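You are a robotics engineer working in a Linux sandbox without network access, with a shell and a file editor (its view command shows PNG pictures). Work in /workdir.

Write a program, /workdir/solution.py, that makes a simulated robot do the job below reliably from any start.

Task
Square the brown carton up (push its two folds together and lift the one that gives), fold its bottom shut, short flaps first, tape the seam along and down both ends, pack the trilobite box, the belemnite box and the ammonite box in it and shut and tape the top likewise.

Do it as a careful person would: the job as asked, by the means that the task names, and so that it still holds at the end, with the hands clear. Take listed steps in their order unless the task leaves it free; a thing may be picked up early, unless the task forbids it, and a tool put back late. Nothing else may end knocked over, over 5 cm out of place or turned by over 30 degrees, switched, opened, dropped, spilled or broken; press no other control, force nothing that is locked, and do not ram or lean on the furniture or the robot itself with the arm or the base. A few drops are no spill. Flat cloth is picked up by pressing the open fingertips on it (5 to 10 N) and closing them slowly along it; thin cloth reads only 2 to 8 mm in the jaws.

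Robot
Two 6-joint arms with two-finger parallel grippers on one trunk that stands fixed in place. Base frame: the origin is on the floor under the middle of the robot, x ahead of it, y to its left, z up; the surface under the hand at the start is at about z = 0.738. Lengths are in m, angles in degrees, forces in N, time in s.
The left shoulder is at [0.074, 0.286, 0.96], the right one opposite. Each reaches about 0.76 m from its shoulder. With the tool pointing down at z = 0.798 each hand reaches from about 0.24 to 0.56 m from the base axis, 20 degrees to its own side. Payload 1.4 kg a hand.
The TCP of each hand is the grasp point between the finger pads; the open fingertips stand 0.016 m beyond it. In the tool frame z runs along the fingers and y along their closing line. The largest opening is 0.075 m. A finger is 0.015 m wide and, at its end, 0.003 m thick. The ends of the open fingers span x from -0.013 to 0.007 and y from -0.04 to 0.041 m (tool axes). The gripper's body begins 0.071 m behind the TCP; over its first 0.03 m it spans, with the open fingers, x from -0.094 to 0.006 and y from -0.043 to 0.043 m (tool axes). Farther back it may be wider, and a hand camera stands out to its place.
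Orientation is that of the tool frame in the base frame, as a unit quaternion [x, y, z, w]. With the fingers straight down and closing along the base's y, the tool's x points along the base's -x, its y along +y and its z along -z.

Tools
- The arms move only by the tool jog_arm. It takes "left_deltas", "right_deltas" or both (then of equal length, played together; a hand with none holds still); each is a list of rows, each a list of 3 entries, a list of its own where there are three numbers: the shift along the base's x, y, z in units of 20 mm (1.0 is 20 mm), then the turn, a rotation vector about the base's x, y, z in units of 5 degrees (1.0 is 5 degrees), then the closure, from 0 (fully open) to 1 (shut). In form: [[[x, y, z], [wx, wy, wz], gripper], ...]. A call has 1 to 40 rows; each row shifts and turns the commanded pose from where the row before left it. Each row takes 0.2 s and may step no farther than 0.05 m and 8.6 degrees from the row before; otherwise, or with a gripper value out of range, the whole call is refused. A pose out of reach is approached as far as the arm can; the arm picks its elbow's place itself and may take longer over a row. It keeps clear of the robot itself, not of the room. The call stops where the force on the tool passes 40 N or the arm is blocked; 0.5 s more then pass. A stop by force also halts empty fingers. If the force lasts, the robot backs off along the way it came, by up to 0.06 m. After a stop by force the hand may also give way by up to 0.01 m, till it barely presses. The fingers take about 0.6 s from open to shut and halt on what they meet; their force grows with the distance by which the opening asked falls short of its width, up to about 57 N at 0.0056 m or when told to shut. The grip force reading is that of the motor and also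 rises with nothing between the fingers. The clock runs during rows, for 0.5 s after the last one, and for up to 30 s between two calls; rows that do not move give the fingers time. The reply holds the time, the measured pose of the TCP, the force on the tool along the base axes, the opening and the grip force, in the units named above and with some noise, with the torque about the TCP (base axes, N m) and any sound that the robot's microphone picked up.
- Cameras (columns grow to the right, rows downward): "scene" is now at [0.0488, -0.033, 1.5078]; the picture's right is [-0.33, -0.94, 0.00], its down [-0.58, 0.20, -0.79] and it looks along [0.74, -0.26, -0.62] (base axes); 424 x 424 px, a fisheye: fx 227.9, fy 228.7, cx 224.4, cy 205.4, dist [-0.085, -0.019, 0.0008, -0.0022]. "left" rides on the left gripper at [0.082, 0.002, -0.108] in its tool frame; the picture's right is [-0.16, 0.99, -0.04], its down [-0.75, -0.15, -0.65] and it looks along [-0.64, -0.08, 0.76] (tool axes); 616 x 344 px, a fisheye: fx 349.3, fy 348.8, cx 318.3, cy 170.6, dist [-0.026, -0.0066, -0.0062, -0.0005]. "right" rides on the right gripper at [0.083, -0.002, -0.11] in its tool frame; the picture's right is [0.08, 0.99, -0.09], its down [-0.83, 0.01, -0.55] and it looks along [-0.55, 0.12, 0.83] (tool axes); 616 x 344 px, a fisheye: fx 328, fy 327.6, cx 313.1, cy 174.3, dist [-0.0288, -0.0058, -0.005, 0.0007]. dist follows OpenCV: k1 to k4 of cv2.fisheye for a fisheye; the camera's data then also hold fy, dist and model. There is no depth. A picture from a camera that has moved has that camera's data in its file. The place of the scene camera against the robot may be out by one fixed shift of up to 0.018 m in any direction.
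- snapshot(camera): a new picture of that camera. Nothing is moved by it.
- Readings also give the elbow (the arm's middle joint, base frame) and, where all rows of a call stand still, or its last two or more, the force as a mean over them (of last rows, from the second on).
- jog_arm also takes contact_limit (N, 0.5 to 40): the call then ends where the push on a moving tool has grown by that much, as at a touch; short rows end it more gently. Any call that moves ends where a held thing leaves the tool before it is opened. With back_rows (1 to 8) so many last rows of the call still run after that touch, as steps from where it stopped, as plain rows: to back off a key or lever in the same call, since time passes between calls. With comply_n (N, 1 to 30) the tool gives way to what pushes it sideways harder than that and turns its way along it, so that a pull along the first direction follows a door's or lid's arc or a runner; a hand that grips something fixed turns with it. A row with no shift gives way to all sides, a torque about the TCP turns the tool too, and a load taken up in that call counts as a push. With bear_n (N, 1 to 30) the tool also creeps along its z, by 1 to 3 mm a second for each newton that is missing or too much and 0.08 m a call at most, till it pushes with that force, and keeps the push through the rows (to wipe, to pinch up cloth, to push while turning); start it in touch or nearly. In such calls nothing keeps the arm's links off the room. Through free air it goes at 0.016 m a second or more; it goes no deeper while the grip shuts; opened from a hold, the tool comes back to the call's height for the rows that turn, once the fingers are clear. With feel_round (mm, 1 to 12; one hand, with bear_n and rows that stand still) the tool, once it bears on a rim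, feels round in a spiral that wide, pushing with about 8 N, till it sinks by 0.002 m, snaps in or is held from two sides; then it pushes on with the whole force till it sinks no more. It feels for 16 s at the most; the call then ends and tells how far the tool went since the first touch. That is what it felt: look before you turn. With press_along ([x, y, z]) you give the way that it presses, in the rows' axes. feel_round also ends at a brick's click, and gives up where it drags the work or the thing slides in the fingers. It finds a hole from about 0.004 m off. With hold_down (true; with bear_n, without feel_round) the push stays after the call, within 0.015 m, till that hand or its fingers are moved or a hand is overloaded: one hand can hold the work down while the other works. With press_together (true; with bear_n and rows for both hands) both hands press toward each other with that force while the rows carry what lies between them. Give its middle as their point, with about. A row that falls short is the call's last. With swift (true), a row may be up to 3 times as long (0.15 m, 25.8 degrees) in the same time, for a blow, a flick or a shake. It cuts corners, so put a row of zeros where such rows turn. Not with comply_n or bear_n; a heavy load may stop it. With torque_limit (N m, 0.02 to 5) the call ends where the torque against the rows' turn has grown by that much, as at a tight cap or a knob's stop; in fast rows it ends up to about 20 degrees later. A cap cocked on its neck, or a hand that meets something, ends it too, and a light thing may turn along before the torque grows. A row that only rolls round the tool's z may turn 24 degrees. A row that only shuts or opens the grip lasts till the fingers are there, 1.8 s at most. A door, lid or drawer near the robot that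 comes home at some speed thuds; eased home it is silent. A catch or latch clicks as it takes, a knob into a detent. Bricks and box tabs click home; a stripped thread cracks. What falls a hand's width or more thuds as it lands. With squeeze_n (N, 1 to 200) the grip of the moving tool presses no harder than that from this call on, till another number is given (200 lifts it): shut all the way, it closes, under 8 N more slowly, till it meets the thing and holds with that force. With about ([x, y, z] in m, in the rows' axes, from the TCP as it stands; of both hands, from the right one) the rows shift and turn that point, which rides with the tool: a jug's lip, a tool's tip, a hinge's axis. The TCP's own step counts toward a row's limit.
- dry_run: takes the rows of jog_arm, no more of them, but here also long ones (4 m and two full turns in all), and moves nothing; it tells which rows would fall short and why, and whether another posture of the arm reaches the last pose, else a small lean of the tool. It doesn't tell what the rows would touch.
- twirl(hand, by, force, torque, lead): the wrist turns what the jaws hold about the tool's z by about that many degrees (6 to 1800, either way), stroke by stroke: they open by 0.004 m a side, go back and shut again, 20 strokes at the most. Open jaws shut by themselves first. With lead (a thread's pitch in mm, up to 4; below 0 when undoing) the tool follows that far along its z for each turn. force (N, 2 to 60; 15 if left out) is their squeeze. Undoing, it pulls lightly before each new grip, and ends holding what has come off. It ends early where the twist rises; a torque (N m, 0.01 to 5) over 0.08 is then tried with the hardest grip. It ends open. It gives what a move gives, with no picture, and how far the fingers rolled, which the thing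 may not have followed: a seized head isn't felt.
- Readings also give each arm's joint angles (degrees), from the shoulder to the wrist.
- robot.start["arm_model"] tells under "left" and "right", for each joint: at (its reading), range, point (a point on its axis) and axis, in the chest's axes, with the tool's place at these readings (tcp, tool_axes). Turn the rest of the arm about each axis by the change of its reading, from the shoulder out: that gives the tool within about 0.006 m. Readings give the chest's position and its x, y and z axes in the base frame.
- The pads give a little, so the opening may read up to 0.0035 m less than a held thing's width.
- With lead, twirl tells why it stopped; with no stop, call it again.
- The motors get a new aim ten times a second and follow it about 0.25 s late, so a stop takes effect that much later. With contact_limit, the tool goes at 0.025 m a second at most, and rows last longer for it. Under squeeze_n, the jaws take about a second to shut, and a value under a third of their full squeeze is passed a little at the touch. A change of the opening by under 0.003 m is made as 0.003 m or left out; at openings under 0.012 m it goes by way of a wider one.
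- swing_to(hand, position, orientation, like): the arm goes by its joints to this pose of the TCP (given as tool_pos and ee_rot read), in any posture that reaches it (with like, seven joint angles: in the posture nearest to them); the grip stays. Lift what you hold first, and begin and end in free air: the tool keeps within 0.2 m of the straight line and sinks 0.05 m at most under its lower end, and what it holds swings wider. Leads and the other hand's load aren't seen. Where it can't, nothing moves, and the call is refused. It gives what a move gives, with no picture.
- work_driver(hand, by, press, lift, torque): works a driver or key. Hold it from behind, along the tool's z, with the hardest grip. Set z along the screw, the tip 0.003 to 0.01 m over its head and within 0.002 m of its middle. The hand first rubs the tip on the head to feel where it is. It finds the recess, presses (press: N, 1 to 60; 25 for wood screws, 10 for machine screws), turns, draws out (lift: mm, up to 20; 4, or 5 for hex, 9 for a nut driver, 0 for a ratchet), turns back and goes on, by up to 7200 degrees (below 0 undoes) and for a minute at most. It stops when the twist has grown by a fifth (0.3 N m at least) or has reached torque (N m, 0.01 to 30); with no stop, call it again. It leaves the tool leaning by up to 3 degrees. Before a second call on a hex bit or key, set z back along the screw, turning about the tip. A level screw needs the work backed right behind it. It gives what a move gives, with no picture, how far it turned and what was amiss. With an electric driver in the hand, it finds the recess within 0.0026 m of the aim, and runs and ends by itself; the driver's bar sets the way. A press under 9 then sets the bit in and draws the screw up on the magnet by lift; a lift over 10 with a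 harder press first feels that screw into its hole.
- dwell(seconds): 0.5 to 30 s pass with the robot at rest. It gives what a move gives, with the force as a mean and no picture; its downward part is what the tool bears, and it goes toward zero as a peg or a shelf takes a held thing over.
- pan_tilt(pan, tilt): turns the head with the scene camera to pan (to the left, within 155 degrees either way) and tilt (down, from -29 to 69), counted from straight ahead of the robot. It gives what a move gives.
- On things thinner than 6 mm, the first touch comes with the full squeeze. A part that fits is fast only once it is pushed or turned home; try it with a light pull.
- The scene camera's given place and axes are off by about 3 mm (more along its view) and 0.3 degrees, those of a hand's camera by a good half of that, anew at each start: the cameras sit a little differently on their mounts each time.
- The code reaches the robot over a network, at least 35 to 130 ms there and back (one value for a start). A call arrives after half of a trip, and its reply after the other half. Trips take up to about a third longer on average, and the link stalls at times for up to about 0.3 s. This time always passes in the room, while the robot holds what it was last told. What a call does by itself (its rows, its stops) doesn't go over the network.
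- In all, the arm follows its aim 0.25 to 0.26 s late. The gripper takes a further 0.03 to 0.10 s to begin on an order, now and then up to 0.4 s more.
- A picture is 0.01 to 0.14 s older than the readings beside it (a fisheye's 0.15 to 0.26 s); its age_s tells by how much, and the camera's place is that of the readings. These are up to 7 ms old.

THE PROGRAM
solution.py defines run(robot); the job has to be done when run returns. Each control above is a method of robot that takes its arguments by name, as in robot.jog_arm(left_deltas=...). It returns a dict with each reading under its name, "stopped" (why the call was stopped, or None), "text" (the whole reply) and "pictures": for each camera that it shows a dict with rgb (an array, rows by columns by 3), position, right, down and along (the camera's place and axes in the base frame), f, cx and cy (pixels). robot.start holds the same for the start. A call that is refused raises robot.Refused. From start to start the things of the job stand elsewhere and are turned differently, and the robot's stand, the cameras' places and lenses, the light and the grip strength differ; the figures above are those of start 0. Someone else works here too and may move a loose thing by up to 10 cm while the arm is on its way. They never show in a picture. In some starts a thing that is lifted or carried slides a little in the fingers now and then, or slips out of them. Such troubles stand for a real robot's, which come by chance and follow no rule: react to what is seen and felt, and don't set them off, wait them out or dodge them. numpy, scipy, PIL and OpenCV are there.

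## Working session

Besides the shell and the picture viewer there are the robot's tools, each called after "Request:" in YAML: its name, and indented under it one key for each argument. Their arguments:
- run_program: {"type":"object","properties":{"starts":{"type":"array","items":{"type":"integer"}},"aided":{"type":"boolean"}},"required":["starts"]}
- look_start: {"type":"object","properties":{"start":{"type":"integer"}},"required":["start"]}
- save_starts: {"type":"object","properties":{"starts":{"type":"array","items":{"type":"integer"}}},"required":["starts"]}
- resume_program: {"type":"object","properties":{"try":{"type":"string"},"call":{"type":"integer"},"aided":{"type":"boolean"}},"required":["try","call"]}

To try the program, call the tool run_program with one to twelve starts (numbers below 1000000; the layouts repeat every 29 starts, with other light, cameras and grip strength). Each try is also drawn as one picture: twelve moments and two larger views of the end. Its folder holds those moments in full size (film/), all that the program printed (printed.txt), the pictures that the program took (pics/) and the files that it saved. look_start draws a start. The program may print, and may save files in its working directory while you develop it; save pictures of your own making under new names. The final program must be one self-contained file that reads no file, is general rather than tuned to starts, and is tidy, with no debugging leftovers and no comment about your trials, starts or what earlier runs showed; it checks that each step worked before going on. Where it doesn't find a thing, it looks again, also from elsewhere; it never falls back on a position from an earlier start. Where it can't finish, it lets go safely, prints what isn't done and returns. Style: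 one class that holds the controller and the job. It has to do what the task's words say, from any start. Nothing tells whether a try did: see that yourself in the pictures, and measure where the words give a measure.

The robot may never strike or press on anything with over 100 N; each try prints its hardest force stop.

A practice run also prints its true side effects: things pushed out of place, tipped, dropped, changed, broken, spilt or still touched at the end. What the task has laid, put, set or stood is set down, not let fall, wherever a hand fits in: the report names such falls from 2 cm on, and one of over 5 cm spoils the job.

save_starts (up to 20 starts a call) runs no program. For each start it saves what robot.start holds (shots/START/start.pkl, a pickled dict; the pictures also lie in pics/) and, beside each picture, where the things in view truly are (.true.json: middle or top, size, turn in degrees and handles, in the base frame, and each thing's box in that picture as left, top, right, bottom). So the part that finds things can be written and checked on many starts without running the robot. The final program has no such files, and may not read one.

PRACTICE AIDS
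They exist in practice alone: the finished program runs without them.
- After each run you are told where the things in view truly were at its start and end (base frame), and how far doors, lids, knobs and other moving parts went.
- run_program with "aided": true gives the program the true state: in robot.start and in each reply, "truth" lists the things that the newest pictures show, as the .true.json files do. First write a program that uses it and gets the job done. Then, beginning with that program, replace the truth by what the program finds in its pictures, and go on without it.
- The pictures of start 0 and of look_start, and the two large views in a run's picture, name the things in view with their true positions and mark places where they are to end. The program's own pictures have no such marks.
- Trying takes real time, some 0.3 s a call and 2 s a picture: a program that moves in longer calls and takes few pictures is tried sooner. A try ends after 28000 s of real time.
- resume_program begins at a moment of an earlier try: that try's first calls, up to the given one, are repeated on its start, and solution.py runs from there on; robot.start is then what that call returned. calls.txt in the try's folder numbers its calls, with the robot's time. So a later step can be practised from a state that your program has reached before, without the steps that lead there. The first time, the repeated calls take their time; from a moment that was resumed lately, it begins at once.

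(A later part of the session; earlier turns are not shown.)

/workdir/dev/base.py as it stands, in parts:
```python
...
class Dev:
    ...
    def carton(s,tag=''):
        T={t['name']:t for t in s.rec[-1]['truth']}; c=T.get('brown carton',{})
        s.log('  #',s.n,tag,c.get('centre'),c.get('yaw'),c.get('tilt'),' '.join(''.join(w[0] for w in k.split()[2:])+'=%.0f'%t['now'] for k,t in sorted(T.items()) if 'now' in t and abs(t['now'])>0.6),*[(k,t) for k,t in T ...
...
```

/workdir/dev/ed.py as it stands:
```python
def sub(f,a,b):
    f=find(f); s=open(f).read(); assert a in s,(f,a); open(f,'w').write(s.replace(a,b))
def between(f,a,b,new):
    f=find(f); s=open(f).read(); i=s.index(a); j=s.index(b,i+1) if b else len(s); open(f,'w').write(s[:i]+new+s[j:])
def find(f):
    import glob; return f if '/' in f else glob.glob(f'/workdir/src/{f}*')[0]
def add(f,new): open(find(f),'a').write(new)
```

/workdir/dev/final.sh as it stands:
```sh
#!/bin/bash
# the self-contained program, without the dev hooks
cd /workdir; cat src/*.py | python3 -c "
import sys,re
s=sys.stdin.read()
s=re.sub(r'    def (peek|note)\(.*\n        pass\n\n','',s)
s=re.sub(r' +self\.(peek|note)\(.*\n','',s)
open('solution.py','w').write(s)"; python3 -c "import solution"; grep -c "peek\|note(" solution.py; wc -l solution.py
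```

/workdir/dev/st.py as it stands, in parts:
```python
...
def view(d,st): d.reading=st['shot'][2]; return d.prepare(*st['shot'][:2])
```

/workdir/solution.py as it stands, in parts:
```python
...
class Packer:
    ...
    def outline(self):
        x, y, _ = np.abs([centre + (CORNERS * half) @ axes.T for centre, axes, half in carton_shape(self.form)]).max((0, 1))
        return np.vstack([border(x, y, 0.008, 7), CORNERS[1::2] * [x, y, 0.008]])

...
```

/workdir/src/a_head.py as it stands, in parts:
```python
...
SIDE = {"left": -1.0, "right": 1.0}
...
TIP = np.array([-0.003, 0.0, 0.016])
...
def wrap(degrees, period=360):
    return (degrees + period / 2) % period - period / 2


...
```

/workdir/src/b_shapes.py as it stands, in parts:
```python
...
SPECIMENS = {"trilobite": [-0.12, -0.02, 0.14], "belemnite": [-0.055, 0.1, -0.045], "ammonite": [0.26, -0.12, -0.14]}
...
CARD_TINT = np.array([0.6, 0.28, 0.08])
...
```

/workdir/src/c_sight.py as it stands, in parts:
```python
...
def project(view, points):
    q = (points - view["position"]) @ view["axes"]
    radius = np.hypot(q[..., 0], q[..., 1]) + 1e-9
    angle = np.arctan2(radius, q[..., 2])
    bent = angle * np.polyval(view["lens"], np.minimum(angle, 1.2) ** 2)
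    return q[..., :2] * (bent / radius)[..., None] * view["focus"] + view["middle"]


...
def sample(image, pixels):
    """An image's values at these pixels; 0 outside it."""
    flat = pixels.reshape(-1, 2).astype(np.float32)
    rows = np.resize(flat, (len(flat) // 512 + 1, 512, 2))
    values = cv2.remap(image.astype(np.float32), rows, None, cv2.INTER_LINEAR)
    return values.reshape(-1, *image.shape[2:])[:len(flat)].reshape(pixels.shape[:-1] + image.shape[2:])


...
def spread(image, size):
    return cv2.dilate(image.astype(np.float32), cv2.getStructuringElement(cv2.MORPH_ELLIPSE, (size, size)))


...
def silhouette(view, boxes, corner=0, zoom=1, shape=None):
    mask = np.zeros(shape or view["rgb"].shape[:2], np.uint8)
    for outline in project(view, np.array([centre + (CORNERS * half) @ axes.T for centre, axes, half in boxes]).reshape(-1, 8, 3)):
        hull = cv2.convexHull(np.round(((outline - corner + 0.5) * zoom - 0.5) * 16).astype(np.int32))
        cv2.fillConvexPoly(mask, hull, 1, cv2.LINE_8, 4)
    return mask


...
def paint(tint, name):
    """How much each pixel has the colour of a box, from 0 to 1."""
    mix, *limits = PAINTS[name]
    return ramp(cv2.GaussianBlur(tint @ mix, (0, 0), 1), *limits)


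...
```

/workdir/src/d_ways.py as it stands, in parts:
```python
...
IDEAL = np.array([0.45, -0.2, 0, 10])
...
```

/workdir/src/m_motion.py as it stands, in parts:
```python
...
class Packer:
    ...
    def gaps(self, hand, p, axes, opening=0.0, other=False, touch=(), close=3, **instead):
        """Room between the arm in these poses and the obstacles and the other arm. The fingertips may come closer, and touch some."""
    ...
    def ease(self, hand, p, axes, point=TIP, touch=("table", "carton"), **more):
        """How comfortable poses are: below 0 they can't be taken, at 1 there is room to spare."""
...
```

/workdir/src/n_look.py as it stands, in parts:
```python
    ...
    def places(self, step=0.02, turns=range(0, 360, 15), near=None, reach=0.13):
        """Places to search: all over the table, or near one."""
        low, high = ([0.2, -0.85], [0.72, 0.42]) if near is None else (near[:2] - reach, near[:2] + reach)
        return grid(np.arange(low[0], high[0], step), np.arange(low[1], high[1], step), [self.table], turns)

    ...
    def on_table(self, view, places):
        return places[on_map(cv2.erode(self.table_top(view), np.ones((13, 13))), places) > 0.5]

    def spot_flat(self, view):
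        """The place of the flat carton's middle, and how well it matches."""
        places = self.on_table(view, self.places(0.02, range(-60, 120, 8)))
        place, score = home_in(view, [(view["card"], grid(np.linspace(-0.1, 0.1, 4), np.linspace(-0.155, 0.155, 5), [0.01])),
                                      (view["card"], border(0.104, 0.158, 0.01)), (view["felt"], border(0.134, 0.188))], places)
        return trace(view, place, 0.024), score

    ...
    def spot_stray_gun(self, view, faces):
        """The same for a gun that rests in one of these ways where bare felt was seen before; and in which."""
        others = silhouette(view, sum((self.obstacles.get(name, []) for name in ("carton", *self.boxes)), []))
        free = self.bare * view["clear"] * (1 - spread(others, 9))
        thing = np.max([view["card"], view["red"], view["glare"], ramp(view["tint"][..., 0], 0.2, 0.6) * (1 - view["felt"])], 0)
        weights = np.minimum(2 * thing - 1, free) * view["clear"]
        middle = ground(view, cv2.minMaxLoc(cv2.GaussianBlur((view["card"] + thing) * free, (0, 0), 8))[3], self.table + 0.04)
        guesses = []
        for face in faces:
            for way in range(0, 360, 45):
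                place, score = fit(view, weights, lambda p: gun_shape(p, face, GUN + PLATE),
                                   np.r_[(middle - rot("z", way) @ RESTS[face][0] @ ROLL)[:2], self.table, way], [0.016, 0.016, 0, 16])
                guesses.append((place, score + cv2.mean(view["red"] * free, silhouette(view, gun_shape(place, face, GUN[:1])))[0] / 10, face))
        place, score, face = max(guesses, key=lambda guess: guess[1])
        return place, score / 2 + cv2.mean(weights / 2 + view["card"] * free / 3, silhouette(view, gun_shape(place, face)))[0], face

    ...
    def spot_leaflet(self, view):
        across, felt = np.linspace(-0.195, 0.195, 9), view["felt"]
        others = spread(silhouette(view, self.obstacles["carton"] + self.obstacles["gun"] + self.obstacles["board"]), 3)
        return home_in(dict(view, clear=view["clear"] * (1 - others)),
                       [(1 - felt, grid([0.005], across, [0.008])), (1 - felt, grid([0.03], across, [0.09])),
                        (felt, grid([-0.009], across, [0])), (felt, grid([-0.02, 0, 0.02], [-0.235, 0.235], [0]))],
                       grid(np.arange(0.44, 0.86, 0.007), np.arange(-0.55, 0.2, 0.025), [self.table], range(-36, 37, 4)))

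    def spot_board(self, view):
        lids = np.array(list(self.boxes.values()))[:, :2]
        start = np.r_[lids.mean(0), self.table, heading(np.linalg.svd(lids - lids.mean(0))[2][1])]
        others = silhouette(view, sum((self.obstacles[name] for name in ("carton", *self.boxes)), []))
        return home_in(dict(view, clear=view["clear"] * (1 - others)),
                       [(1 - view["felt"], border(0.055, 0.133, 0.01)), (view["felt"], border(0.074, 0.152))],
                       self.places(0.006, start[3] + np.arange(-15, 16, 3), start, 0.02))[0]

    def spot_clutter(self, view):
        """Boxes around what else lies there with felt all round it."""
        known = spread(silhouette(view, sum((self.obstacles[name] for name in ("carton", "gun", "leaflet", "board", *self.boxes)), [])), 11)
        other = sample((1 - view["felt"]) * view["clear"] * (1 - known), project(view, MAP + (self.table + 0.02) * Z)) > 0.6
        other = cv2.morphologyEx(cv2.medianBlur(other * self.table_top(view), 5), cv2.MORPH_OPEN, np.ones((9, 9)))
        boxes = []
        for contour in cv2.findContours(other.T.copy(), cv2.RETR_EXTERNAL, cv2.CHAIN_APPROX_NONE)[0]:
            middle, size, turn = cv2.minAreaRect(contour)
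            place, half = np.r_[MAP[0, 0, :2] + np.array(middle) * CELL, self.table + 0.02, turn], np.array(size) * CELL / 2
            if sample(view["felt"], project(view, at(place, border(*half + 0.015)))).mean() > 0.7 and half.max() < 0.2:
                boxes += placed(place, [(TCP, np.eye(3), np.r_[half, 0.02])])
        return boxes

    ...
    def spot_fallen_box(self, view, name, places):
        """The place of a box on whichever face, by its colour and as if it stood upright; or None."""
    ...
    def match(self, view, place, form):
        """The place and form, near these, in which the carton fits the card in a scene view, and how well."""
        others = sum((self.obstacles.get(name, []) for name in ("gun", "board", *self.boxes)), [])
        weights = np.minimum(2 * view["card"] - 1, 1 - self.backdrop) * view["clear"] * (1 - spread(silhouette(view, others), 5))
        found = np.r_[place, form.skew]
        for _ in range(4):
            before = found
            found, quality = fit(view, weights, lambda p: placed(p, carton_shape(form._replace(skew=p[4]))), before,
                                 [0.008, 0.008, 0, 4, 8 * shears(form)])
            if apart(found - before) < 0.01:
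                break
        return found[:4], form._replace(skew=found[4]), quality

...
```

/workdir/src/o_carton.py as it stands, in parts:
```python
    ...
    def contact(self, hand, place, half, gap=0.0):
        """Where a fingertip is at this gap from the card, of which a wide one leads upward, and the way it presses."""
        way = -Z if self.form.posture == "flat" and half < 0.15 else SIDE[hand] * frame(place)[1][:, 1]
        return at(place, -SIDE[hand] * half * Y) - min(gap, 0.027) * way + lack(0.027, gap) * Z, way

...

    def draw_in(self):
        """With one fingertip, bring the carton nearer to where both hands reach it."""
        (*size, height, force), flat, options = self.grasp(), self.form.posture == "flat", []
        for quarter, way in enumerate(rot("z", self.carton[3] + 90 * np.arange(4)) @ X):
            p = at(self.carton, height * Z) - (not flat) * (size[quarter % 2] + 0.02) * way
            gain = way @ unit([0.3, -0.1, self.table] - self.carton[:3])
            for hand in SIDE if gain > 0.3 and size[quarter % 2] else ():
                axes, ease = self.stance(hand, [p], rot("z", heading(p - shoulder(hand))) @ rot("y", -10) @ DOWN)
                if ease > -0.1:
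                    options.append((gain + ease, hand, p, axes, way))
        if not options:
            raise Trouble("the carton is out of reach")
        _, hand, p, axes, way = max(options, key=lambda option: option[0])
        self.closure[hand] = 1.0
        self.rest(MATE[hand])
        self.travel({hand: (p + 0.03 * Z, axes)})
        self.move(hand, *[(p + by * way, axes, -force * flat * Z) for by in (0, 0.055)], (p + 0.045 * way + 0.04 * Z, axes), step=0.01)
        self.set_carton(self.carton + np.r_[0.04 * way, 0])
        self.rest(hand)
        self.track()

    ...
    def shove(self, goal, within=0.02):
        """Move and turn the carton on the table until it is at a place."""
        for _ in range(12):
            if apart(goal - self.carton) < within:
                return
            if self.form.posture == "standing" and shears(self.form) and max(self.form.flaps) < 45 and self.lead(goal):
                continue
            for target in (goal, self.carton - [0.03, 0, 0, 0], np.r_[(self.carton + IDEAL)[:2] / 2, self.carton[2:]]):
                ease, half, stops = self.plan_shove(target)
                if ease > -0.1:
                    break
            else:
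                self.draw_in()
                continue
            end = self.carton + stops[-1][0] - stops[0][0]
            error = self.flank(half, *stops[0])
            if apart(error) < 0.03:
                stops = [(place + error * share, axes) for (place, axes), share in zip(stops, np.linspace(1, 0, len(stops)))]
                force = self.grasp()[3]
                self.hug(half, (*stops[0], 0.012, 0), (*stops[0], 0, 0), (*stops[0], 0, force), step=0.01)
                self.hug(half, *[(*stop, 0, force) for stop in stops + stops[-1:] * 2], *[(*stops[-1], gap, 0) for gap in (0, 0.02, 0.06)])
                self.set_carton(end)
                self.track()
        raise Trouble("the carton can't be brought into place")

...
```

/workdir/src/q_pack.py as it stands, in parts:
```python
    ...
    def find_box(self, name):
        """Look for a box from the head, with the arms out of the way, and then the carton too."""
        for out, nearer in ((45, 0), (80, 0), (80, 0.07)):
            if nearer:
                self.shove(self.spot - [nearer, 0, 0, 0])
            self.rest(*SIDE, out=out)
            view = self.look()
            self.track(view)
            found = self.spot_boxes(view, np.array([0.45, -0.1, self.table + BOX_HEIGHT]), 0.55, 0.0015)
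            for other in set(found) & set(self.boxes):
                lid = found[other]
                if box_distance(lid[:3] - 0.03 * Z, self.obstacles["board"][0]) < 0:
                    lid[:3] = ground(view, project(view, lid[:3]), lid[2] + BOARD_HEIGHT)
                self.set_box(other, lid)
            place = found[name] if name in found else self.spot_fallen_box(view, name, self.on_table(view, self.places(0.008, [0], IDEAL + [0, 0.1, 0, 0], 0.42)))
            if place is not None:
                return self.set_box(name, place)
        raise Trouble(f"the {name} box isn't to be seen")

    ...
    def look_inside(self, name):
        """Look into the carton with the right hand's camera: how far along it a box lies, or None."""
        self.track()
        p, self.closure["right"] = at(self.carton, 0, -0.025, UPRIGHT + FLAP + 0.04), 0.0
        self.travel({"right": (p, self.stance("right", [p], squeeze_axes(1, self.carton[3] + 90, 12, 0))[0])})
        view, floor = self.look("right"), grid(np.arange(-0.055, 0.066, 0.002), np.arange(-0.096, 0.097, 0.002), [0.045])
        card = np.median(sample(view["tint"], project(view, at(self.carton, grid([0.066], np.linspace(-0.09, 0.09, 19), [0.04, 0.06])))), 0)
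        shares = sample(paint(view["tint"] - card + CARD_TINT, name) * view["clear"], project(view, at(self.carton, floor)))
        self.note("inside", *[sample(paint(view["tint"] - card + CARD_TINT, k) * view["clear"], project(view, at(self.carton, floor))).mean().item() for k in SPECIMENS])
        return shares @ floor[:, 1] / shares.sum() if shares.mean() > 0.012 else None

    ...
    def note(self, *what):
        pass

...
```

```bash
cd /workdir && dev/py - <<'E'
from ed import *
sub('o_','''    def draw_in(self):''','''    def is_crowded(self, half, place, axes):
        """Whether the arms come too near each other in a squeeze."""
        left, right = ((self.contact(hand, place, half)[0] - axes[hand] @ TIP, axes[hand]) for hand in SIDE)
        return self.gaps("right", *right, other=left)["arm"] < 0.055

    def draw_in(self):''')
sub('o_','''            end = self.carton + stops[-1][0] - stops[0][0]
''','''            while len(stops) > 2 and self.is_crowded(half, *stops[-1]):
                stops.pop()
            end = self.carton + stops[-1][0] - stops[0][0]
''')
E
rm -rf /tmp/src_111; cp -r src /tmp/src_111
cat > dev/wrap.py <<'E'
"""wrap.py : break the lines of src/*.py that are longer than 120 columns, inside brackets"""
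import glob,io,tokenize,ast
W=120
def whole(): return ''.join(open(f).read() for f in sorted(glob.glob('/workdir/src/*.py')))
before=ast.dump(ast.parse(whole()))
for f in sorted(glob.glob('/workdir/src/*.py')):
    hopeless=set()
    while True:
        s=open(f).read(); L=s.split('\n')
        long=[i for i,l in enumerate(L) if len(l)>W and l not in hopeless]
        if not long: break
        i=long[0]; stack=[]; cands=[]; prev=None
        T=[t for t in tokenize.generate_tokens(io.StringIO(s).readline) if t.type not in (tokenize.NL,tokenize.INDENT,tokenize.DEDENT)]
        fs=0
        for k,t in enumerate(T):
            if t.start[0]>i+1: break
            if t.start[0]==i+1 and stack and not fs and prev.end[0]==i+1:
                binary=t.string in('+','-','*','/','@','&','|','<','>') and prev.end[1]<t.start[1] and T[k+1].start[1]>t.end[1]
                pen=0 if t.string=='for' else 1 if prev.string==',' else 1 if t.string in('if','else','and','or') else (2 if t.string in '+-' else 4) if binary else None
                if pen is not None:
                    col=stack[-1]; a=prev.end[1]; b=col+len(L[i])-t.start[1]
                    if a<=W and b<len(L[i])-4: cands.append((100*(b>W)+10*len(stack)+pen*2+abs(a-b)/25,t.start[1],col,len(stack)))
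            if t.type==tokenize.FSTRING_START: fs+=1
            if t.type==tokenize.FSTRING_END: fs-=1
            if t.type==tokenize.OP and t.string in '([{': stack.append(t.end[1])
            if t.type==tokenize.OP and t.string in ')]}': stack.pop()
            prev=t
        cands=[c for c in cands if not any(o>c[1] for o in stack[c[3]:]) and c[3]<4]
        if not cands: hopeless.add(L[i]); print(f[13:15],i+1,L[i].strip()); continue
        _,at,col,_=min(cands); L[i:i+1]=[L[i][:at].rstrip(),' '*col+L[i][at:]]
        open(f,'w').write('\n'.join(L))
assert before==ast.dump(ast.parse(whole()))
for f in sorted(glob.glob('/workdir/src/*.py')):
    L=open(f).read().split('\n')
    for i,l in enumerate(L):
        if len(l)-len(l.lstrip())>62: print('DEEP',f[13:15],i,L[i-1].strip(),'//',l.strip())
E
python3 dev/wrap.py
```

```text
a_ 140 # Ways through the air: the level, against the higher end, to which both ends are first lifted; the bow upward and backward.
b_ 21 # The gun's axes and the height of its middle as it lies on its proper face (1), on the other one (-1), or stands on its rim.
b_ 31 # The tints of the lids against their labels; and the mixes of tints against the felt that tell their paints, with their ranges.
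b_ 104 # Flat, lying or standing; the height of the upper rim when it stands; the angles of the upper flaps; how far from square.
c_ 158 """The camera's pose from the flat carton that lies at a place and seems to lie at another, and how firmly that fixes it."""
c_ 182 """The white labels that lie at the height of this centre and near it: each one's place and the tint of its frame."""
d_ 7 # Where two fingertips squeeze the carton, by its posture or the height of its rim: half its size along x and y, height, force.
d_ 26 # The way of a hand that raises the end of the gun's handle till it is in line with the fingers: along it, above it, lean.
d_ 31 # A hold on a box is the box's place, the hand's tilt sideways, its lean lengthways and how far from the middle it grips.
m_ 90 """Room between the arm in these poses and the obstacles and the other arm. The fingertips may come closer, and touch some."""
n_ 132 sum((self.obstacles[name] for name in ("carton", "gun", "leaflet", "board", *self.boxes)), [])), 11)
n_ 193 """Find the errors of both arms and of the scene camera from their views of the flat carton; False if too few show it."""
n_ 295 """Look where the carton is, with these changes to its form; return how far that is from where it was thought to be."""
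n_ 313 """How much the carton differs in tint from the card on either side, at those points of a line that are in view."""
o_ 18 """Lead both fingertips through stops: the place between them, the hands' axes, their gap to the card, their force."""
o_ 58 """The squeeze that takes the carton nearest to a goal: its ease, half its width, the places and hands' axes on the way."""
o_ 117 """How well a hand on a long flap takes the open carton toward a goal; which hand, through which poses, and where to."""
o_ 181 """The place for the standing carton: near the ideal, with room to turn it and to swing it over, and so far from a thing."""
o_ 204 """Push the flat carton's folds together, lift the right one and bend it past square, so that it stays square."""
o_ 290 """How easily the carton that lies here is stood up by its top flap; by which hand, through which poses, and where."""
o_ 354 """Tip the upended carton over between two fingertips on its short walls, so that its open end faces the robot."""
p_ 15 """The right hand's axes with which its fingers' backs lie on a short flap, so flat that they don't wedge the carton away."""
p_ 229 """Look at the gun, from the open right hand if that can be done; False if it lies otherwise than it was thought to."""
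p_ 271 """The grip and the way with which the gun is dragged in front of the right arm, round the other things, and their ease."""
p_ 298 """Take hold of the gun where the hand can, and drag it nearer, or lift it if it stands; False if it can't be reached."""
p_ 317 """Draw the fingertips briskly across the roll at a height at which they meet only a gun that stands on its rim."""
p_ 352 """Raise the handle in a light grip till it is in line with the fingers, roll it by half a turn and lower it again."""
p_ 447 """While the left hand holds the flaps down, tape up the right end and along the seam; True if both were heard."""
p_ 475 """Lay a strip until it is seen to lie there, and let go of the flaps. Without that strip they rest at this angle."""
p_ 486 - self.parking) < 0.06 and self.take_gun(TAPING):
q_ 28 """The hand and its hold for a box; and a hold on the table, if the right hand can't take it as it has to go in."""
DEEP d_ 40 return hold[..., :3] + turn[..., 0] * hold[..., 6:] - 0.015 * turn[..., 2] + above * Z, turn @ rot("y", // hold[...,
DEEP d_ 41 hold[..., // 5]) @ DOWN
DEEP n_ 23 centres, radii = np.vstack([centres, limbs]), np.r_[radii, [0.038] * 24] + (0.005 if hand == camera // else 0.012)
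DEEP n_ 178 poses = target - stances @ CAMERA - stances @ GAZE * np.repeat([near, near + 0.09], // len(stances) // 2)[:, None]
DEEP n_ 241 fixed = (view["felt"] < 0.2) * view["clear"] * (1 - movable) + (on_map(self.table_top(view), // ground(view, pixels, self.table)) < 1)
DEEP o_ 77 hand, self.contact(hand, place, half, 0.003)[0], axes[hand][i, alive], carton=placed(places[i], // shape)))
DEEP o_ 126 score = np.linspace(0, 1, len(places))[1:, None] + ease / 2 - 8 * lack(ease, // 0.15) - np.abs(ways) @ [2, 0.002, 0]
DEEP o_ 309 score = np.minimum(ease, 0.4 + ease / 5) - np.abs(ways) @ [1 / 500, 1.5, 0, // 1 / 300] / 2 - abs(turn) / 200
DEEP p_ 17 axes = rot("z", heading(-self.outward(face)) + sways[:, 0]) @ rot("y", -17) @ rot("x", sways[:, 1]) @ rot("y", // -129)
DEEP p_ 197 turn, spot = rot("z", place[..., 3]), grip[..., :3] * [1, self.face, // 1] - 0.018 * X * (self.face < 0) * (grip[..., :1] < 0)
DEEP p_ 485 if "gun" in self.obstacles and self.face == 1 and apart(self.gun // - self.parking) < 0.06 and self.take_gun(TAPING):
DEEP q_ 41 puts = places + HOLDS[picks] * [0, 0, 0, 0, 0, 1, 1] + np.arange(len(picks))[:, None] % 2 * [0, 0, 0, // 180, 0, 0, 0]
DEEP q_ 63 place = found[name] if name in found else self.spot_fallen_box(view, name, // self.on_table(view,
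DEEP q_ 64 self.on_table(view, // self.places(0.008, [0],
DEEP q_ 65 self.places(0.008, [0], // IDEAL
DEEP q_ 66 IDEAL // + [0, 0.1, 0, 0],
DEEP q_ 67 + [0, 0.1, 0, 0], // 0.42)))
```

```bash
cd /workdir && cp /tmp/src_111/* src/ && dev/py - <<'E'
from ed import *
sub('q_','''            place = found[name] if name in found else self.spot_fallen_box(view, name, self.on_table(view, self.places(0.008, [0], IDEAL + [0, 0.1, 0, 0], 0.42)))
''','''            around = self.on_table(view, self.places(0.008, [0], IDEAL + [0, 0.1, 0, 0], 0.42))
            place = found[name] if name in found else self.spot_fallen_box(view, name, around)
''')
sub('q_','''        self.note("inside", *[sample(paint(view["tint"] - card + CARD_TINT, k) * view["clear"], project(view, at(self.carton, floor))).mean().item() for k in SPECIMENS])
''','''        self.note("inside", shares.mean().item())
''')
sub('n_','''    def spot_flat(self''','''    def cover(self, view, *names):
        """The part of a view that these things cover."""
        return silhouette(view, [box for name in names for box in self.obstacles.get(name, [])])

    def spot_flat(self''')
sub('n_','''silhouette(view, sum((self.obstacles.get(name, []) for name in ("carton", *self.boxes)), []))''','''self.cover(view, "carton", *self.boxes)''')
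sub('n_','''silhouette(view, self.obstacles["carton"] + self.obstacles["gun"] + self.obstacles["board"])''','''self.cover(view, "carton", "gun", "board")''')
sub('n_','''silhouette(view, sum((self.obstacles[name] for name in ("carton", *self.boxes)), []))''','''self.cover(view, "carton", *self.boxes)''')
sub('n_','''silhouette(view, sum((self.obstacles[name] for name in ("carton", "gun", "leaflet", "board", *self.boxes)), []))''','''self.cover(view, "carton", "gun", "leaflet", "board", *self.boxes)''')
sub('n_','''        others = sum((self.obstacles.get(name, []) for name in ("gun", "board", *self.boxes)), [])
        weights = np.minimum(2 * view["card"] - 1, 1 - self.backdrop) * view["clear"] * (1 - spread(silhouette(view, others), 5))
''','''        others = spread(self.cover(view, "gun", "board", *self.boxes), 5)
        weights = np.minimum(2 * view["card"] - 1, 1 - self.backdrop) * view["clear"] * (1 - others)
''')
sub('/workdir/dev/wrap.py','W=120','W=130')
sub('/workdir/dev/wrap.py','''            if t.start[0]==i+1 and stack and not fs and prev.end[0]==i+1:''','''            if t.start[0]==i+1 and not stack and rhs is None and (t.string in('=','+=','return') or t.string=='if' and prev.end[0]<i+1 or t.string=='if' and prev.type==tokenize.NEWLINE): rhs=T[k+1].start[1]
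            if t.start[0]==i+1 and (stack or rhs and t.start[1]>rhs) and not fs and prev.end[0]==i+1:''')
sub('/workdir/dev/wrap.py','''                    col=stack[-1]; a=prev.end[1]; b=col+len(L[i])-t.start[1]
''','''                    col=stack[-1] if stack else rhs+1; a=prev.end[1]+1; b=col+len(L[i])-t.start[1]+1
''')
sub('/workdir/dev/wrap.py','10*len(stack)+pen*2+abs(a-b)/25','10*(len(stack) or 1.1)+pen*2+abs(a-b)/25+max(col-45,0)/3')
sub('/workdir/dev/wrap.py','fs=0\n','fs=0; rhs=None\n')
sub('/workdir/dev/wrap.py','and c[3]<4]','and c[3]<4 and (c[3] or not stack)]')
sub('/workdir/dev/wrap.py','''_,at,col,_=min(cands); L[i:i+1]''','''_,at,col,depth=min(cands)
        if not depth: colon=L[i].endswith(':'); L[i]=L[i][:rhs]+'('+L[i][rhs:len(L[i])-colon]+')'+':'*colon; at+=1
        L[i:i+1]''')
E
rm -rf /tmp/src_111; cp -r src /tmp/src_111; python3 dev/wrap.py; diff -r /tmp/src_111 src | grep "^>" | cut -c3- | awk 'NR%2==0' | sed 's/^ *//' | cut -c1-50 | paste -sd'|' 
```

```text
m_ 90 """Room between the arm in these poses and the obstacles and the other arm. The fingertips may come closer, and touch some."""
o_ 57 """The squeeze that takes the carton nearest to a goal: its ease, half its width, the places and hands' axes on the way."""
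o_ 177 """The place for the standing carton: near the ideal, with room to turn it and to swing it over, and so far from a thing."""
p_ 14 """The right hand's axes with which its fingers' backs lie on a short flap, so flat that they don't wedge the carton away."""
p_ 262 """The grip and the way with which the gun is dragged in front of the right arm, round the other things, and their ease."""
"ammonite": ([0.65, -1, 0.35], 0.2, 0.34)}|np.array([centre + (CORNERS * half) @ axes.T for c|3) * ramp(warmth / np.maximum(spread(warmth, 3), 5|self.margin(hand, path, turns) / 200 + 0.012])|int(view["focus"][0] * radius / np.linalg.norm(q))|handle[:1] - 0.03 * X, ring(ROLL + lift, 0.09)[[2,|[0.016, 0.016, 0, 16])|+ cv2.mean(view["red"] * free, silhouette(view, gu|silhouette(view, gun_shape(place, face)))[0], face|lambda p: gun_shape(p, 1, RED_PARTS), place, [0.00|cv2.MORPH_CLOSE, np.ones((size | 1,) * 2))|for view in views]|+ (on_map(self.table_top(view), ground(view, pixel|for k in (1, 20))|- np.minimum(2 - np.abs(4 * t - 2), 1) * [back, as|for k, j in ((1, 1), (2.5, 1), (1, 2.5))]|[lack(self.room(own, self.outline(), "carton")[0],|for i in range(last + 1)]|(p + 0.045 * way + 0.04 * Z, axes), step=0.01)|*[(*stops[-1], gap, 0) for gap in (0, 0.02, 0.06)]|*[stop(angle, 2.4, 1.4) for angle in (135, 140, 14|(75, 0.02), (87, 0.016), (87, -0.007), (87, 0.045)|axes @ rot("y", np.maximum(angle, ways[:, 3])) @ h|poses[0][1], TCP, opening=opening, carton=sides)|+ 8 * lack(things, 0.02) + 4 * lack(felt, -0.04))|[-0.025, 0.146, 40], [0.01, 0.13, 40], [0.045, 0.0|*[(self.on_short(face, angle), axes, -10 * Z - 2 *|point=BACK)|0.044, 0.056)|point=CORNER)|frame(self.carton)[1] @ squeeze_axes(-1, 10, 0, 52|- 0.018 * X * (self.face < 0) * (grip[..., :1] < 0|+ 5 * lack(things, 0.04) + 2 * lack(felt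, 0) - [0.|turn @ rot("y", lean) @ DOWN @ rot("z", roll))|for box in placed(place, FLAT + [(-0.22 * Y, np.ey|+ lack(ease, 0.5) + 3 * lack(ease, 0.2)|rot("z", self.carton[3] - 90) @ rot("y", pitch) @ |grid([0], np.arange(-0.1, -0.01, 0.008), [rim + CA|touch=("table", "board", *self.boxes), opening=0.0|for share, height in ((1, 0.175), (0.5, 0.11), (0,|project(view, at(self.carton, grid([0.066], np.lin
```

```bash
cd /workdir && dev/py - <<'E'
from ed import *
sub('m_','Room between the arm in these poses and the obstacles and the other arm. The fingertips may come closer, and touch some.','The arm\'s room in these poses to the obstacles and the other arm. The fingertips may come closer, and touch some.')
sub('o_',"The squeeze that takes the carton nearest to a goal: its ease, half its width, the places and hands' axes on the way.","The squeeze that takes the carton nearest to a goal: its ease, half its width, its places and the hands' axes.")
sub('o_',"The place for the standing carton: near the ideal, with room to turn it and to swing it over, and so far from a thing.","The standing carton's place: near the ideal, with room to turn it and swing it over, and so far from a thing.")
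sub('p_',"The right hand's axes with which its fingers' backs lie on a short flap, so flat that they don't wedge the carton away.","The axes with which the right fingers' backs lie on a short flap, so flat that they don't wedge the carton away.")
sub('p_',"The grip and the way with which the gun is dragged in front of the right arm, round the other things, and their ease.","The grip and the way, round the other things, that drag the gun in front of the right arm, and their ease.")
E
cat dev/all.sh; dev/re; time dev/all.sh 2>&1 | cut -c1-150 | tail -32
```

```text
#!/bin/bash
cd /workdir; (dev/py dev/plan.py $(seq 0 2 28) > /tmp/p0.txt 2>&1 &  dev/py dev/plan.py $(seq 1 2 28) > /tmp/p1.txt 2>&1; wait); sort -n /tmp/p0.txt /tmp/p1.txt | cut -c1-${1:-170}
0 [410,-280] t1259+22 sh8 R3 3standr-0.71 
1 [450,-200] t1254+18 sh7 R3 
2 [450,-200] t1276+17 sh7 R3 
3 [450,-200] t1264+15 sh7 R3 
4 [450,-200] t1252+16 sh7 R3 
5 [410,-220] t1193+21 sh8 R1 3standr-0.17 3standl0.08 3standr-0.18 3standr0.14 shut_fal:sta-7 
6 [430,-260] t1239+14 sh9 R0 3standr0.05 6shove-0.13 shover:lea-7 
7 [450,-200] t1228+14 sh7 R1 
8 [450,-200] t1219+16 sh7 R2 
9 [450,-210] t1268+16 sh7 R3 
10 [450,-220] t1250+16 sh7 R3 
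11 [450,-200] t1219+16 sh7 R2 
12 [440,-260] t1257+15 sh9 R2 3standr0.14 
13 [450,-200] t1252+17 sh7 R3 
14 [450,-200] t1288+18 sh7 R3 
15 [430,-260] t1236+15 sh7 R2 
16 [400,-210] t1217+21 sh8 R1 3standr-0.62 3standl-0.71 3standr-0.35 
17 [450,-210] t1240+14 sh7 R1 
18 [450,-200] t1252+17 sh8 R3 
19 [420,-220] t1254+21 sh8 R2 3standr-0.07 3standl0.04 3standr0.09 
20 [450,-200] t1254+17 sh7 R3 
21 [450,-210] t1257+17 sh7 R3 take_bor:car-7 
22 [440,-250] t1261+16 sh8 R3 
23 [450,-200] t1264+16 sh7 R3 
24 [450,-200] t1222+15 sh7 R2 
25 [450,-200] t1214+14 sh7 R1 
26 [450,-200] t1232+14 sh7 R2 
27 [450,-200] t1256+17 sh7 R3 
28 [450,-200] t1258+17 sh7 R3 
real	4m22.063s
user	7m57.588s
sys	0m6.355s
```

```bash
cd /workdir && python3 - <<'E'
p='src/a_head.py'; s=open(p).read()
doc='''"""Square a flat carton up, fold and tape its bottom, pack three specimen boxes in it, and fold and tape its top.

The arms are soft and their readings are off, so they are first calibrated from their cameras' views of the flat carton.
From then on a model of the joints turns a wanted pose and push into a commanded pose, and the scene camera follows the
carton by its outline. A place is (x, y, z, heading) in the base frame; a shape is a list of boxes (centre, axes, half size).
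Each seam gets two strips of tape that run up an end wall and overlap in the middle; the carton is turned between them.
"""
'''
if not s.startswith('"""'): open(p,'w').write(doc+s)
E
dev/final.sh; grep -n -i "start[s ]\|trial\|\brun [0-9]\|debug\|todo\|layout\|open(\|print(" solution.py | cut -c1-140; awk 'length>130' solution.py | wc -l; cp solution.py /tmp/final_112.py; python3 -c "print([(s,s%29) for s in range(500000,500012)])"
```

```text
0
2195 solution.py
221:    return ((start + end) / 2, np.stack([across, along, np.cross(across, along)], 1),
774:            starts = [(p + axes @ point, axes, push) for p, axes, push, _ in (path[-1] for path in paths.values())]
776:                             for stop, (p, axes, push) in zip(together, starts)])
779:                for hand, (p, axes, push), (shift, spin, more) in zip(paths, starts, legs * t):
945:        start = np.r_[lids.mean(0), self.table, heading(np.linalg.svd(lids - lids.mean(0))[2][1])]
981:        start = search(view, [(colour, ring(0.025 * Z, 0.02)), (colour, ring(0.025 * Z, 0.008))], places)[0]
986:                place = fit(view, weights, lambda p: placed(p, shape), start + [0, 0, 0, turn], [0.008, 0.008, 0, 16])[0]
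1121:    def is_open(self, view):
1474:            if not self.is_open(view):
1507:            if self.is_open(view):
2191:            print(f"Stopped: {troubles[0]}. Not done: {', '.join(name for name, _ in steps)}.")
0
[(500000, 11), (500001, 12), (500002, 13), (500003, 14), (500004, 15), (500005, 16), (500006, 17), (500007, 18), (500008, 19), (500009, 20), (500010, 21), (500011, 22)]
```

Request:
run_program:
  starts: [500000,500001,500002,500003,500004,500005,500006,500007,500008,500009,500010,500011]

```text
start 500000: the program ran to its end; ended at 1192 s after 646 calls; force stops 0; side effects: none; picture: runs/112_start500000/film.png
truly, at the start (base frame, m): brown carton middle [0.416, -0.108, 0.735], turned -110.0 degrees; trilobite box middle [0.287, 0.093, 0.76], turned -77.0 degrees; brown carton inside top [0.379, -0.094, 0.806], turned -110.0 degrees; belemnite box middle [0.367, 0.122, 0.76], turned -37.0 degrees; ammonite box middle [0.451, 0.127, 0.76], turned -83.0 degrees; brown carton front bottom flap middle [0.34, -0.08, 0.735], turned to 0.0 degrees (shut 90.0, open 0.0); loan board middle [0.373, 0.118, 0.739], turned 104.0 degrees; brown carton back bottom flap middle [0.291, -0.211, 0.743], turned to 0.0 degrees (shut 90.0, open 0.0); brown carton left bottom flap middle [0.354, -0.053, 0.741], turned to 0.0 degrees (shut 90.0, open 0.0); brown carton back wall middle [0.368, -0.239, 0.743], turned to 178.0 degrees (shut 90.0, open 0.0); brown carton left wall middle [0.426, -0.08, 0.741], turned to 2.0 degrees (shut 90.0, open 0.0); brown carton front top flap middle [0.492, -0.136, 0.735], turned to 0.0 degrees (shut 90.0, open 0.0); brown carton left top flap middle [0.499, -0.106, 0.741], turned to 0.0 degrees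 (shut 90.0, open 0.0); brown carton back top flap middle [0.444, -0.267, 0.743], turned to 0.0 degrees (shut 90.0, open 0.0)
truly, at the end (base frame, m): brown carton middle [0.537, -0.189, 0.78], turned -85.0 degrees; ammonite box middle [0.489, -0.195, 0.755], turned -176.0 degrees; brown carton right top flap middle [0.47, -0.263, 0.822], turned to 90.0 degrees (shut 90.0, open 0.0); brown carton right wall middle [0.474, -0.299, 0.78], turned to 88.3 degrees (shut 90.0, open 0.0); brown carton back top flap middle [0.43, -0.202, 0.826], turned to 90.3 degrees (shut 90.0, open 0.0); red tape gun middle [0.495, -0.501, 0.762], turned 8.0 degrees; brown carton back wall middle [0.394, -0.205, 0.78], turned to 91.7 degrees (shut 90.0, open 0.0); brown carton front top flap middle [0.501, -0.192, 0.826], turned to 90.3 degrees (shut 90.0, open 0.0); brown carton left top flap middle [0.461, -0.131, 0.822], turned to 90.0 degrees (shut 90.0, open 0.0); loan board middle [0.373, 0.118, 0.739], turned 104.0 degrees
truly, parts that move: brown carton front bottom flap turns from 90 (shut) to 0 (open) degrees: 0 at the start, 0 to 90.4 on the way, 90 at the end; brown carton back bottom flap turns from 90 (shut) to 0 (open) degrees: 0 at the start, -11.7 to 90.4 on the way, 90 at the end; brown carton left bottom flap turns from 90 (shut) to 0 (open) degrees: 0 at the start, 0 to 110.6 on the way, 89.7 at the end; brown carton back wall turns from 90 (shut) to 0 (open) degrees: 178 at the start, 45 to 178 on the way, 91.7 at the end; brown carton left wall turns from 90 (shut) to 0 (open) degrees: 2 at the start, 2 to 135 on the way, 88.3 at the end; brown carton front top flap turns from 90 (shut) to 0 (open) degrees: 0 at the start, -2.8 to 90.4 on the way, 90.3 at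 the end; brown carton left top flap turns from 90 (shut) to 0 (open) degrees: 0 at the start, 0 to 112.6 on the way, 90 at the end; brown carton back top flap turns from 90 (shut) to 0 (open) degrees: 0 at the start, -13.4 to 90.4 on the way, 90.3 at the end

start 500001: the program ran to its end; ended at 1174 s after 682 calls; force stops 0; side effects: none; picture: runs/112_start500001/film.png
truly, at the start (base frame, m): trilobite box middle [0.531, -0.029, 0.773], turned 16.0 degrees; brown carton inside top [0.461, -0.223, 0.819], turned -108.0 degrees; belemnite box middle [0.628, -0.05, 0.773], turned 108.0 degrees; ammonite box middle [0.451, -0.056, 0.773], turned -70.0 degrees; brown carton back bottom flap middle [0.378, -0.344, 0.756], turned to 0.0 degrees (shut 90.0, open 0.0); brown carton front bottom flap middle [0.421, -0.211, 0.747], turned to 0.0 degrees (shut 90.0, open 0.0); brown carton left bottom flap middle [0.434, -0.183, 0.754], turned to 0.0 degrees (shut 90.0, open 0.0); brown carton right bottom flap middle [0.373, -0.374, 0.75], turned to -0.0 degrees (shut 90.0, open 0.0); brown carton back wall middle [0.456, -0.369, 0.756], turned to 178.0 degrees (shut 90.0, open 0.0); brown carton left wall middle [0.508, -0.207, 0.754], turned to 2.0 degrees (shut 90.0, open 0.0); brown carton back top flap middle [0.533, -0.393, 0.756], turned to 0.0 degrees (shut 90.0, open 0.0); brown carton front top flap middle [0.576, -0.26, 0.747], turned to 0.0 degrees (shut 90.0, open 0.0); brown carton left top flap middle [0.581, -0.23, 0.754], turned to 0.0 degrees (shut 90.0, open 0.0); loan board middle [0.537, -0.045, 0.752], turned 91.0 degrees
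truly, at the end (base frame, m): brown carton middle [0.529, -0.249, 0.793], turned -87.0 degrees; belemnite box middle [0.48, -0.316, 0.772], turned 2.0 degrees; ammonite box middle [0.476, -0.255, 0.768], turned -176.0 degrees; brown carton right top flap middle [0.459, -0.322, 0.835], turned to 90.0 degrees (shut 90.0, open 0.0); brown carton back top flap middle [0.421, -0.261, 0.838], turned to 90.3 degrees (shut 90.0, open 0.0); brown carton right wall middle [0.462, -0.357, 0.793], turned to 87.4 degrees (shut 90.0, open 0.0); brown carton back wall middle [0.386, -0.262, 0.793], turned to 92.6 degrees (shut 90.0, open 0.0); brown carton front top flap middle [0.493, -0.251, 0.838], turned to 90.3 degrees (shut 90.0, open 0.0); brown carton back bottom flap middle [0.421, -0.261, 0.747], turned to 90.0 degrees (shut 90.0, open 0.0); brown carton left top flap middle [0.455, -0.189, 0.835], turned to 90.0 degrees (shut 90.0, open 0.0); red tape gun middle [0.466, -0.661, 0.774], turned -5.0 degrees; brown carton left wall middle [0.452, -0.154, 0.793], turned to 87.4 degrees (shut 90.0, open 0.0)
truly, parts that move: brown carton back bottom flap turns from 90 (shut) to 0 (open) degrees: 0 at the start, -8.3 to 90.4 on the way, 90 at the end; brown carton front bottom flap turns from 90 (shut) to 0 (open) degrees: 0 at the start, -0.8 to 90.4 on the way, 90 at the end; brown carton left bottom flap turns from 90 (shut) to 0 (open) degrees: 0 at the start, 0 to 110.5 on the way, 89.7 at the end; brown carton right bottom flap turns from 90 (shut) to 0 (open) degrees: -0 at the start, -0.1 to 120.4 on the way, 89.7 at the end; brown carton back wall turns from 90 (shut) to 0 (open) degrees: 178 at the start, 45 to 178 on the way, 92.6 at the end; brown carton left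 wall turns from 90 (shut) to 0 (open) degrees: 2 at the start, 2 to 135 on the way, 87.4 at the end; brown carton back top flap turns from 90 (shut) to 0 (open) degrees: 0 at the start, -1 to 90.4 on the way, 90.3 at the end; brown carton front top flap turns from 90 (shut) to 0 (open) degrees: 0 at the start, -3.2 to 90.4 on the way, 90.3 at the end

start 500002: the program ran to its end; ended at 970 s after 531 calls; force stops 0; side effects: none; picture: runs/112_start500002/film.png
truly, at the start (base frame, m): brown carton middle [0.389, -0.067, 0.736], turned -70.0 degrees; trilobite box middle [0.534, 0.29, 0.761], turned -26.0 degrees; brown carton inside top [0.352, -0.081, 0.808], turned -70.0 degrees; belemnite box middle [0.507, 0.12, 0.761], turned 46.0 degrees; ammonite box middle [0.51, 0.222, 0.761], turned -8.0 degrees; brown carton left bottom flap middle [0.306, -0.065, 0.743], turned to 0.0 degrees (shut 90.0, open 0.0); brown carton front bottom flap middle [0.312, -0.095, 0.736], turned to 0.0 degrees (shut 90.0, open 0.0); brown carton left wall middle [0.379, -0.039, 0.743], turned to 2.0 degrees (shut 90.0, open 0.0); brown carton left top flap middle [0.451, -0.012, 0.743], turned to 0.0 degrees (shut 90.0, open 0.0); brown carton back bottom flap middle [0.36, -0.226, 0.745], turned to 0.0 degrees (shut 90.0, open 0.0); loan board middle [0.517, 0.202, 0.74], turned -11.0 degrees; brown carton front top flap middle [0.465, -0.039, 0.736], turned to 0.0 degrees (shut 90.0, open 0.0); brown carton back wall middle [0.437, -0.199, 0.745], turned to 178.0 degrees (shut 90.0, open 0.0); brown carton back top flap middle [0.513, -0.171, 0.745], turned to 0.0 degrees (shut 90.0, open 0.0)
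truly, at the end (base frame, m): brown carton middle [0.531, -0.186, 0.782], turned -86.0 degrees; ammonite box middle [0.481, -0.191, 0.757], turned -177.0 degrees; brown carton right top flap middle [0.463, -0.258, 0.824], turned to 90.0 degrees (shut 90.0, open 0.0); brown carton right wall middle [0.466, -0.293, 0.782], turned to 89.1 degrees (shut 90.0, open 0.0); red tape gun middle [0.488, -0.419, 0.763], turned -1.0 degrees; brown carton back top flap middle [0.423, -0.195, 0.827], turned to 90.3 degrees (shut 90.0, open 0.0); brown carton back wall middle [0.388, -0.197, 0.782], turned to 90.9 degrees (shut 90.0, open 0.0); brown carton right bottom flap middle [0.463, -0.258, 0.74], turned to 89.7 degrees (shut 90.0, open 0.0); brown carton front top flap middle [0.495, -0.188, 0.827], turned to 90.3 degrees (shut 90.0, open 0.0); brown carton back bottom flap middle [0.423, -0.195, 0.736], turned to 90.0 degrees (shut 90.0, open 0.0); brown carton left top flap middle [0.455, -0.125, 0.824], turned to 90.0 degrees (shut 90.0, open 0.0); loan board middle [0.516, 0.202, 0.74], turned -11.0 degrees; brown carton front bottom flap middle [0.495, -0.188, 0.736], turned to 90.0 degrees (shut 90.0, open 0.0)
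truly, parts that move: brown carton left bottom flap turns from 90 (shut) to 0 (open) degrees: 0 at the start, 0 to 110.4 on the way, 89.7 at the end; brown carton front bottom flap turns from 90 (shut) to 0 (open) degrees: 0 at the start, 0 to 90.4 on the way, 90 at the end; brown carton left wall turns from 90 (shut) to 0 (open) degrees: 2 at the start, 2 to 135 on the way, 89.1 at the end; brown carton left top flap turns from 90 (shut) to 0 (open) degrees: 0 at the start, 0 to 112.2 on the way, 90 at the end; brown carton back bottom flap turns from 90 (shut) to 0 (open) degrees: 0 at the start, -4.9 to 90.4 on the way, 90 at the end; brown carton front top flap turns from 90 (shut) to 0 (open) degrees: 0 at the start, -2.1 to 90.4 on the way, 90.3 at the end; brown carton back wall turns from 90 (shut) to 0 (open) degrees: 178 at the start, 45 to 178 on the way, 90.9 at the end; brown carton back top flap turns from 90 (shut) to 0 (open) degrees: 0 at the start, -7.3 to 90.4 on the way, 90.3 at the end

start 500003: the program ran to its end; ended at 995 s after 532 calls; force stops 0; side effects: none; picture: runs/112_start500003/film.png
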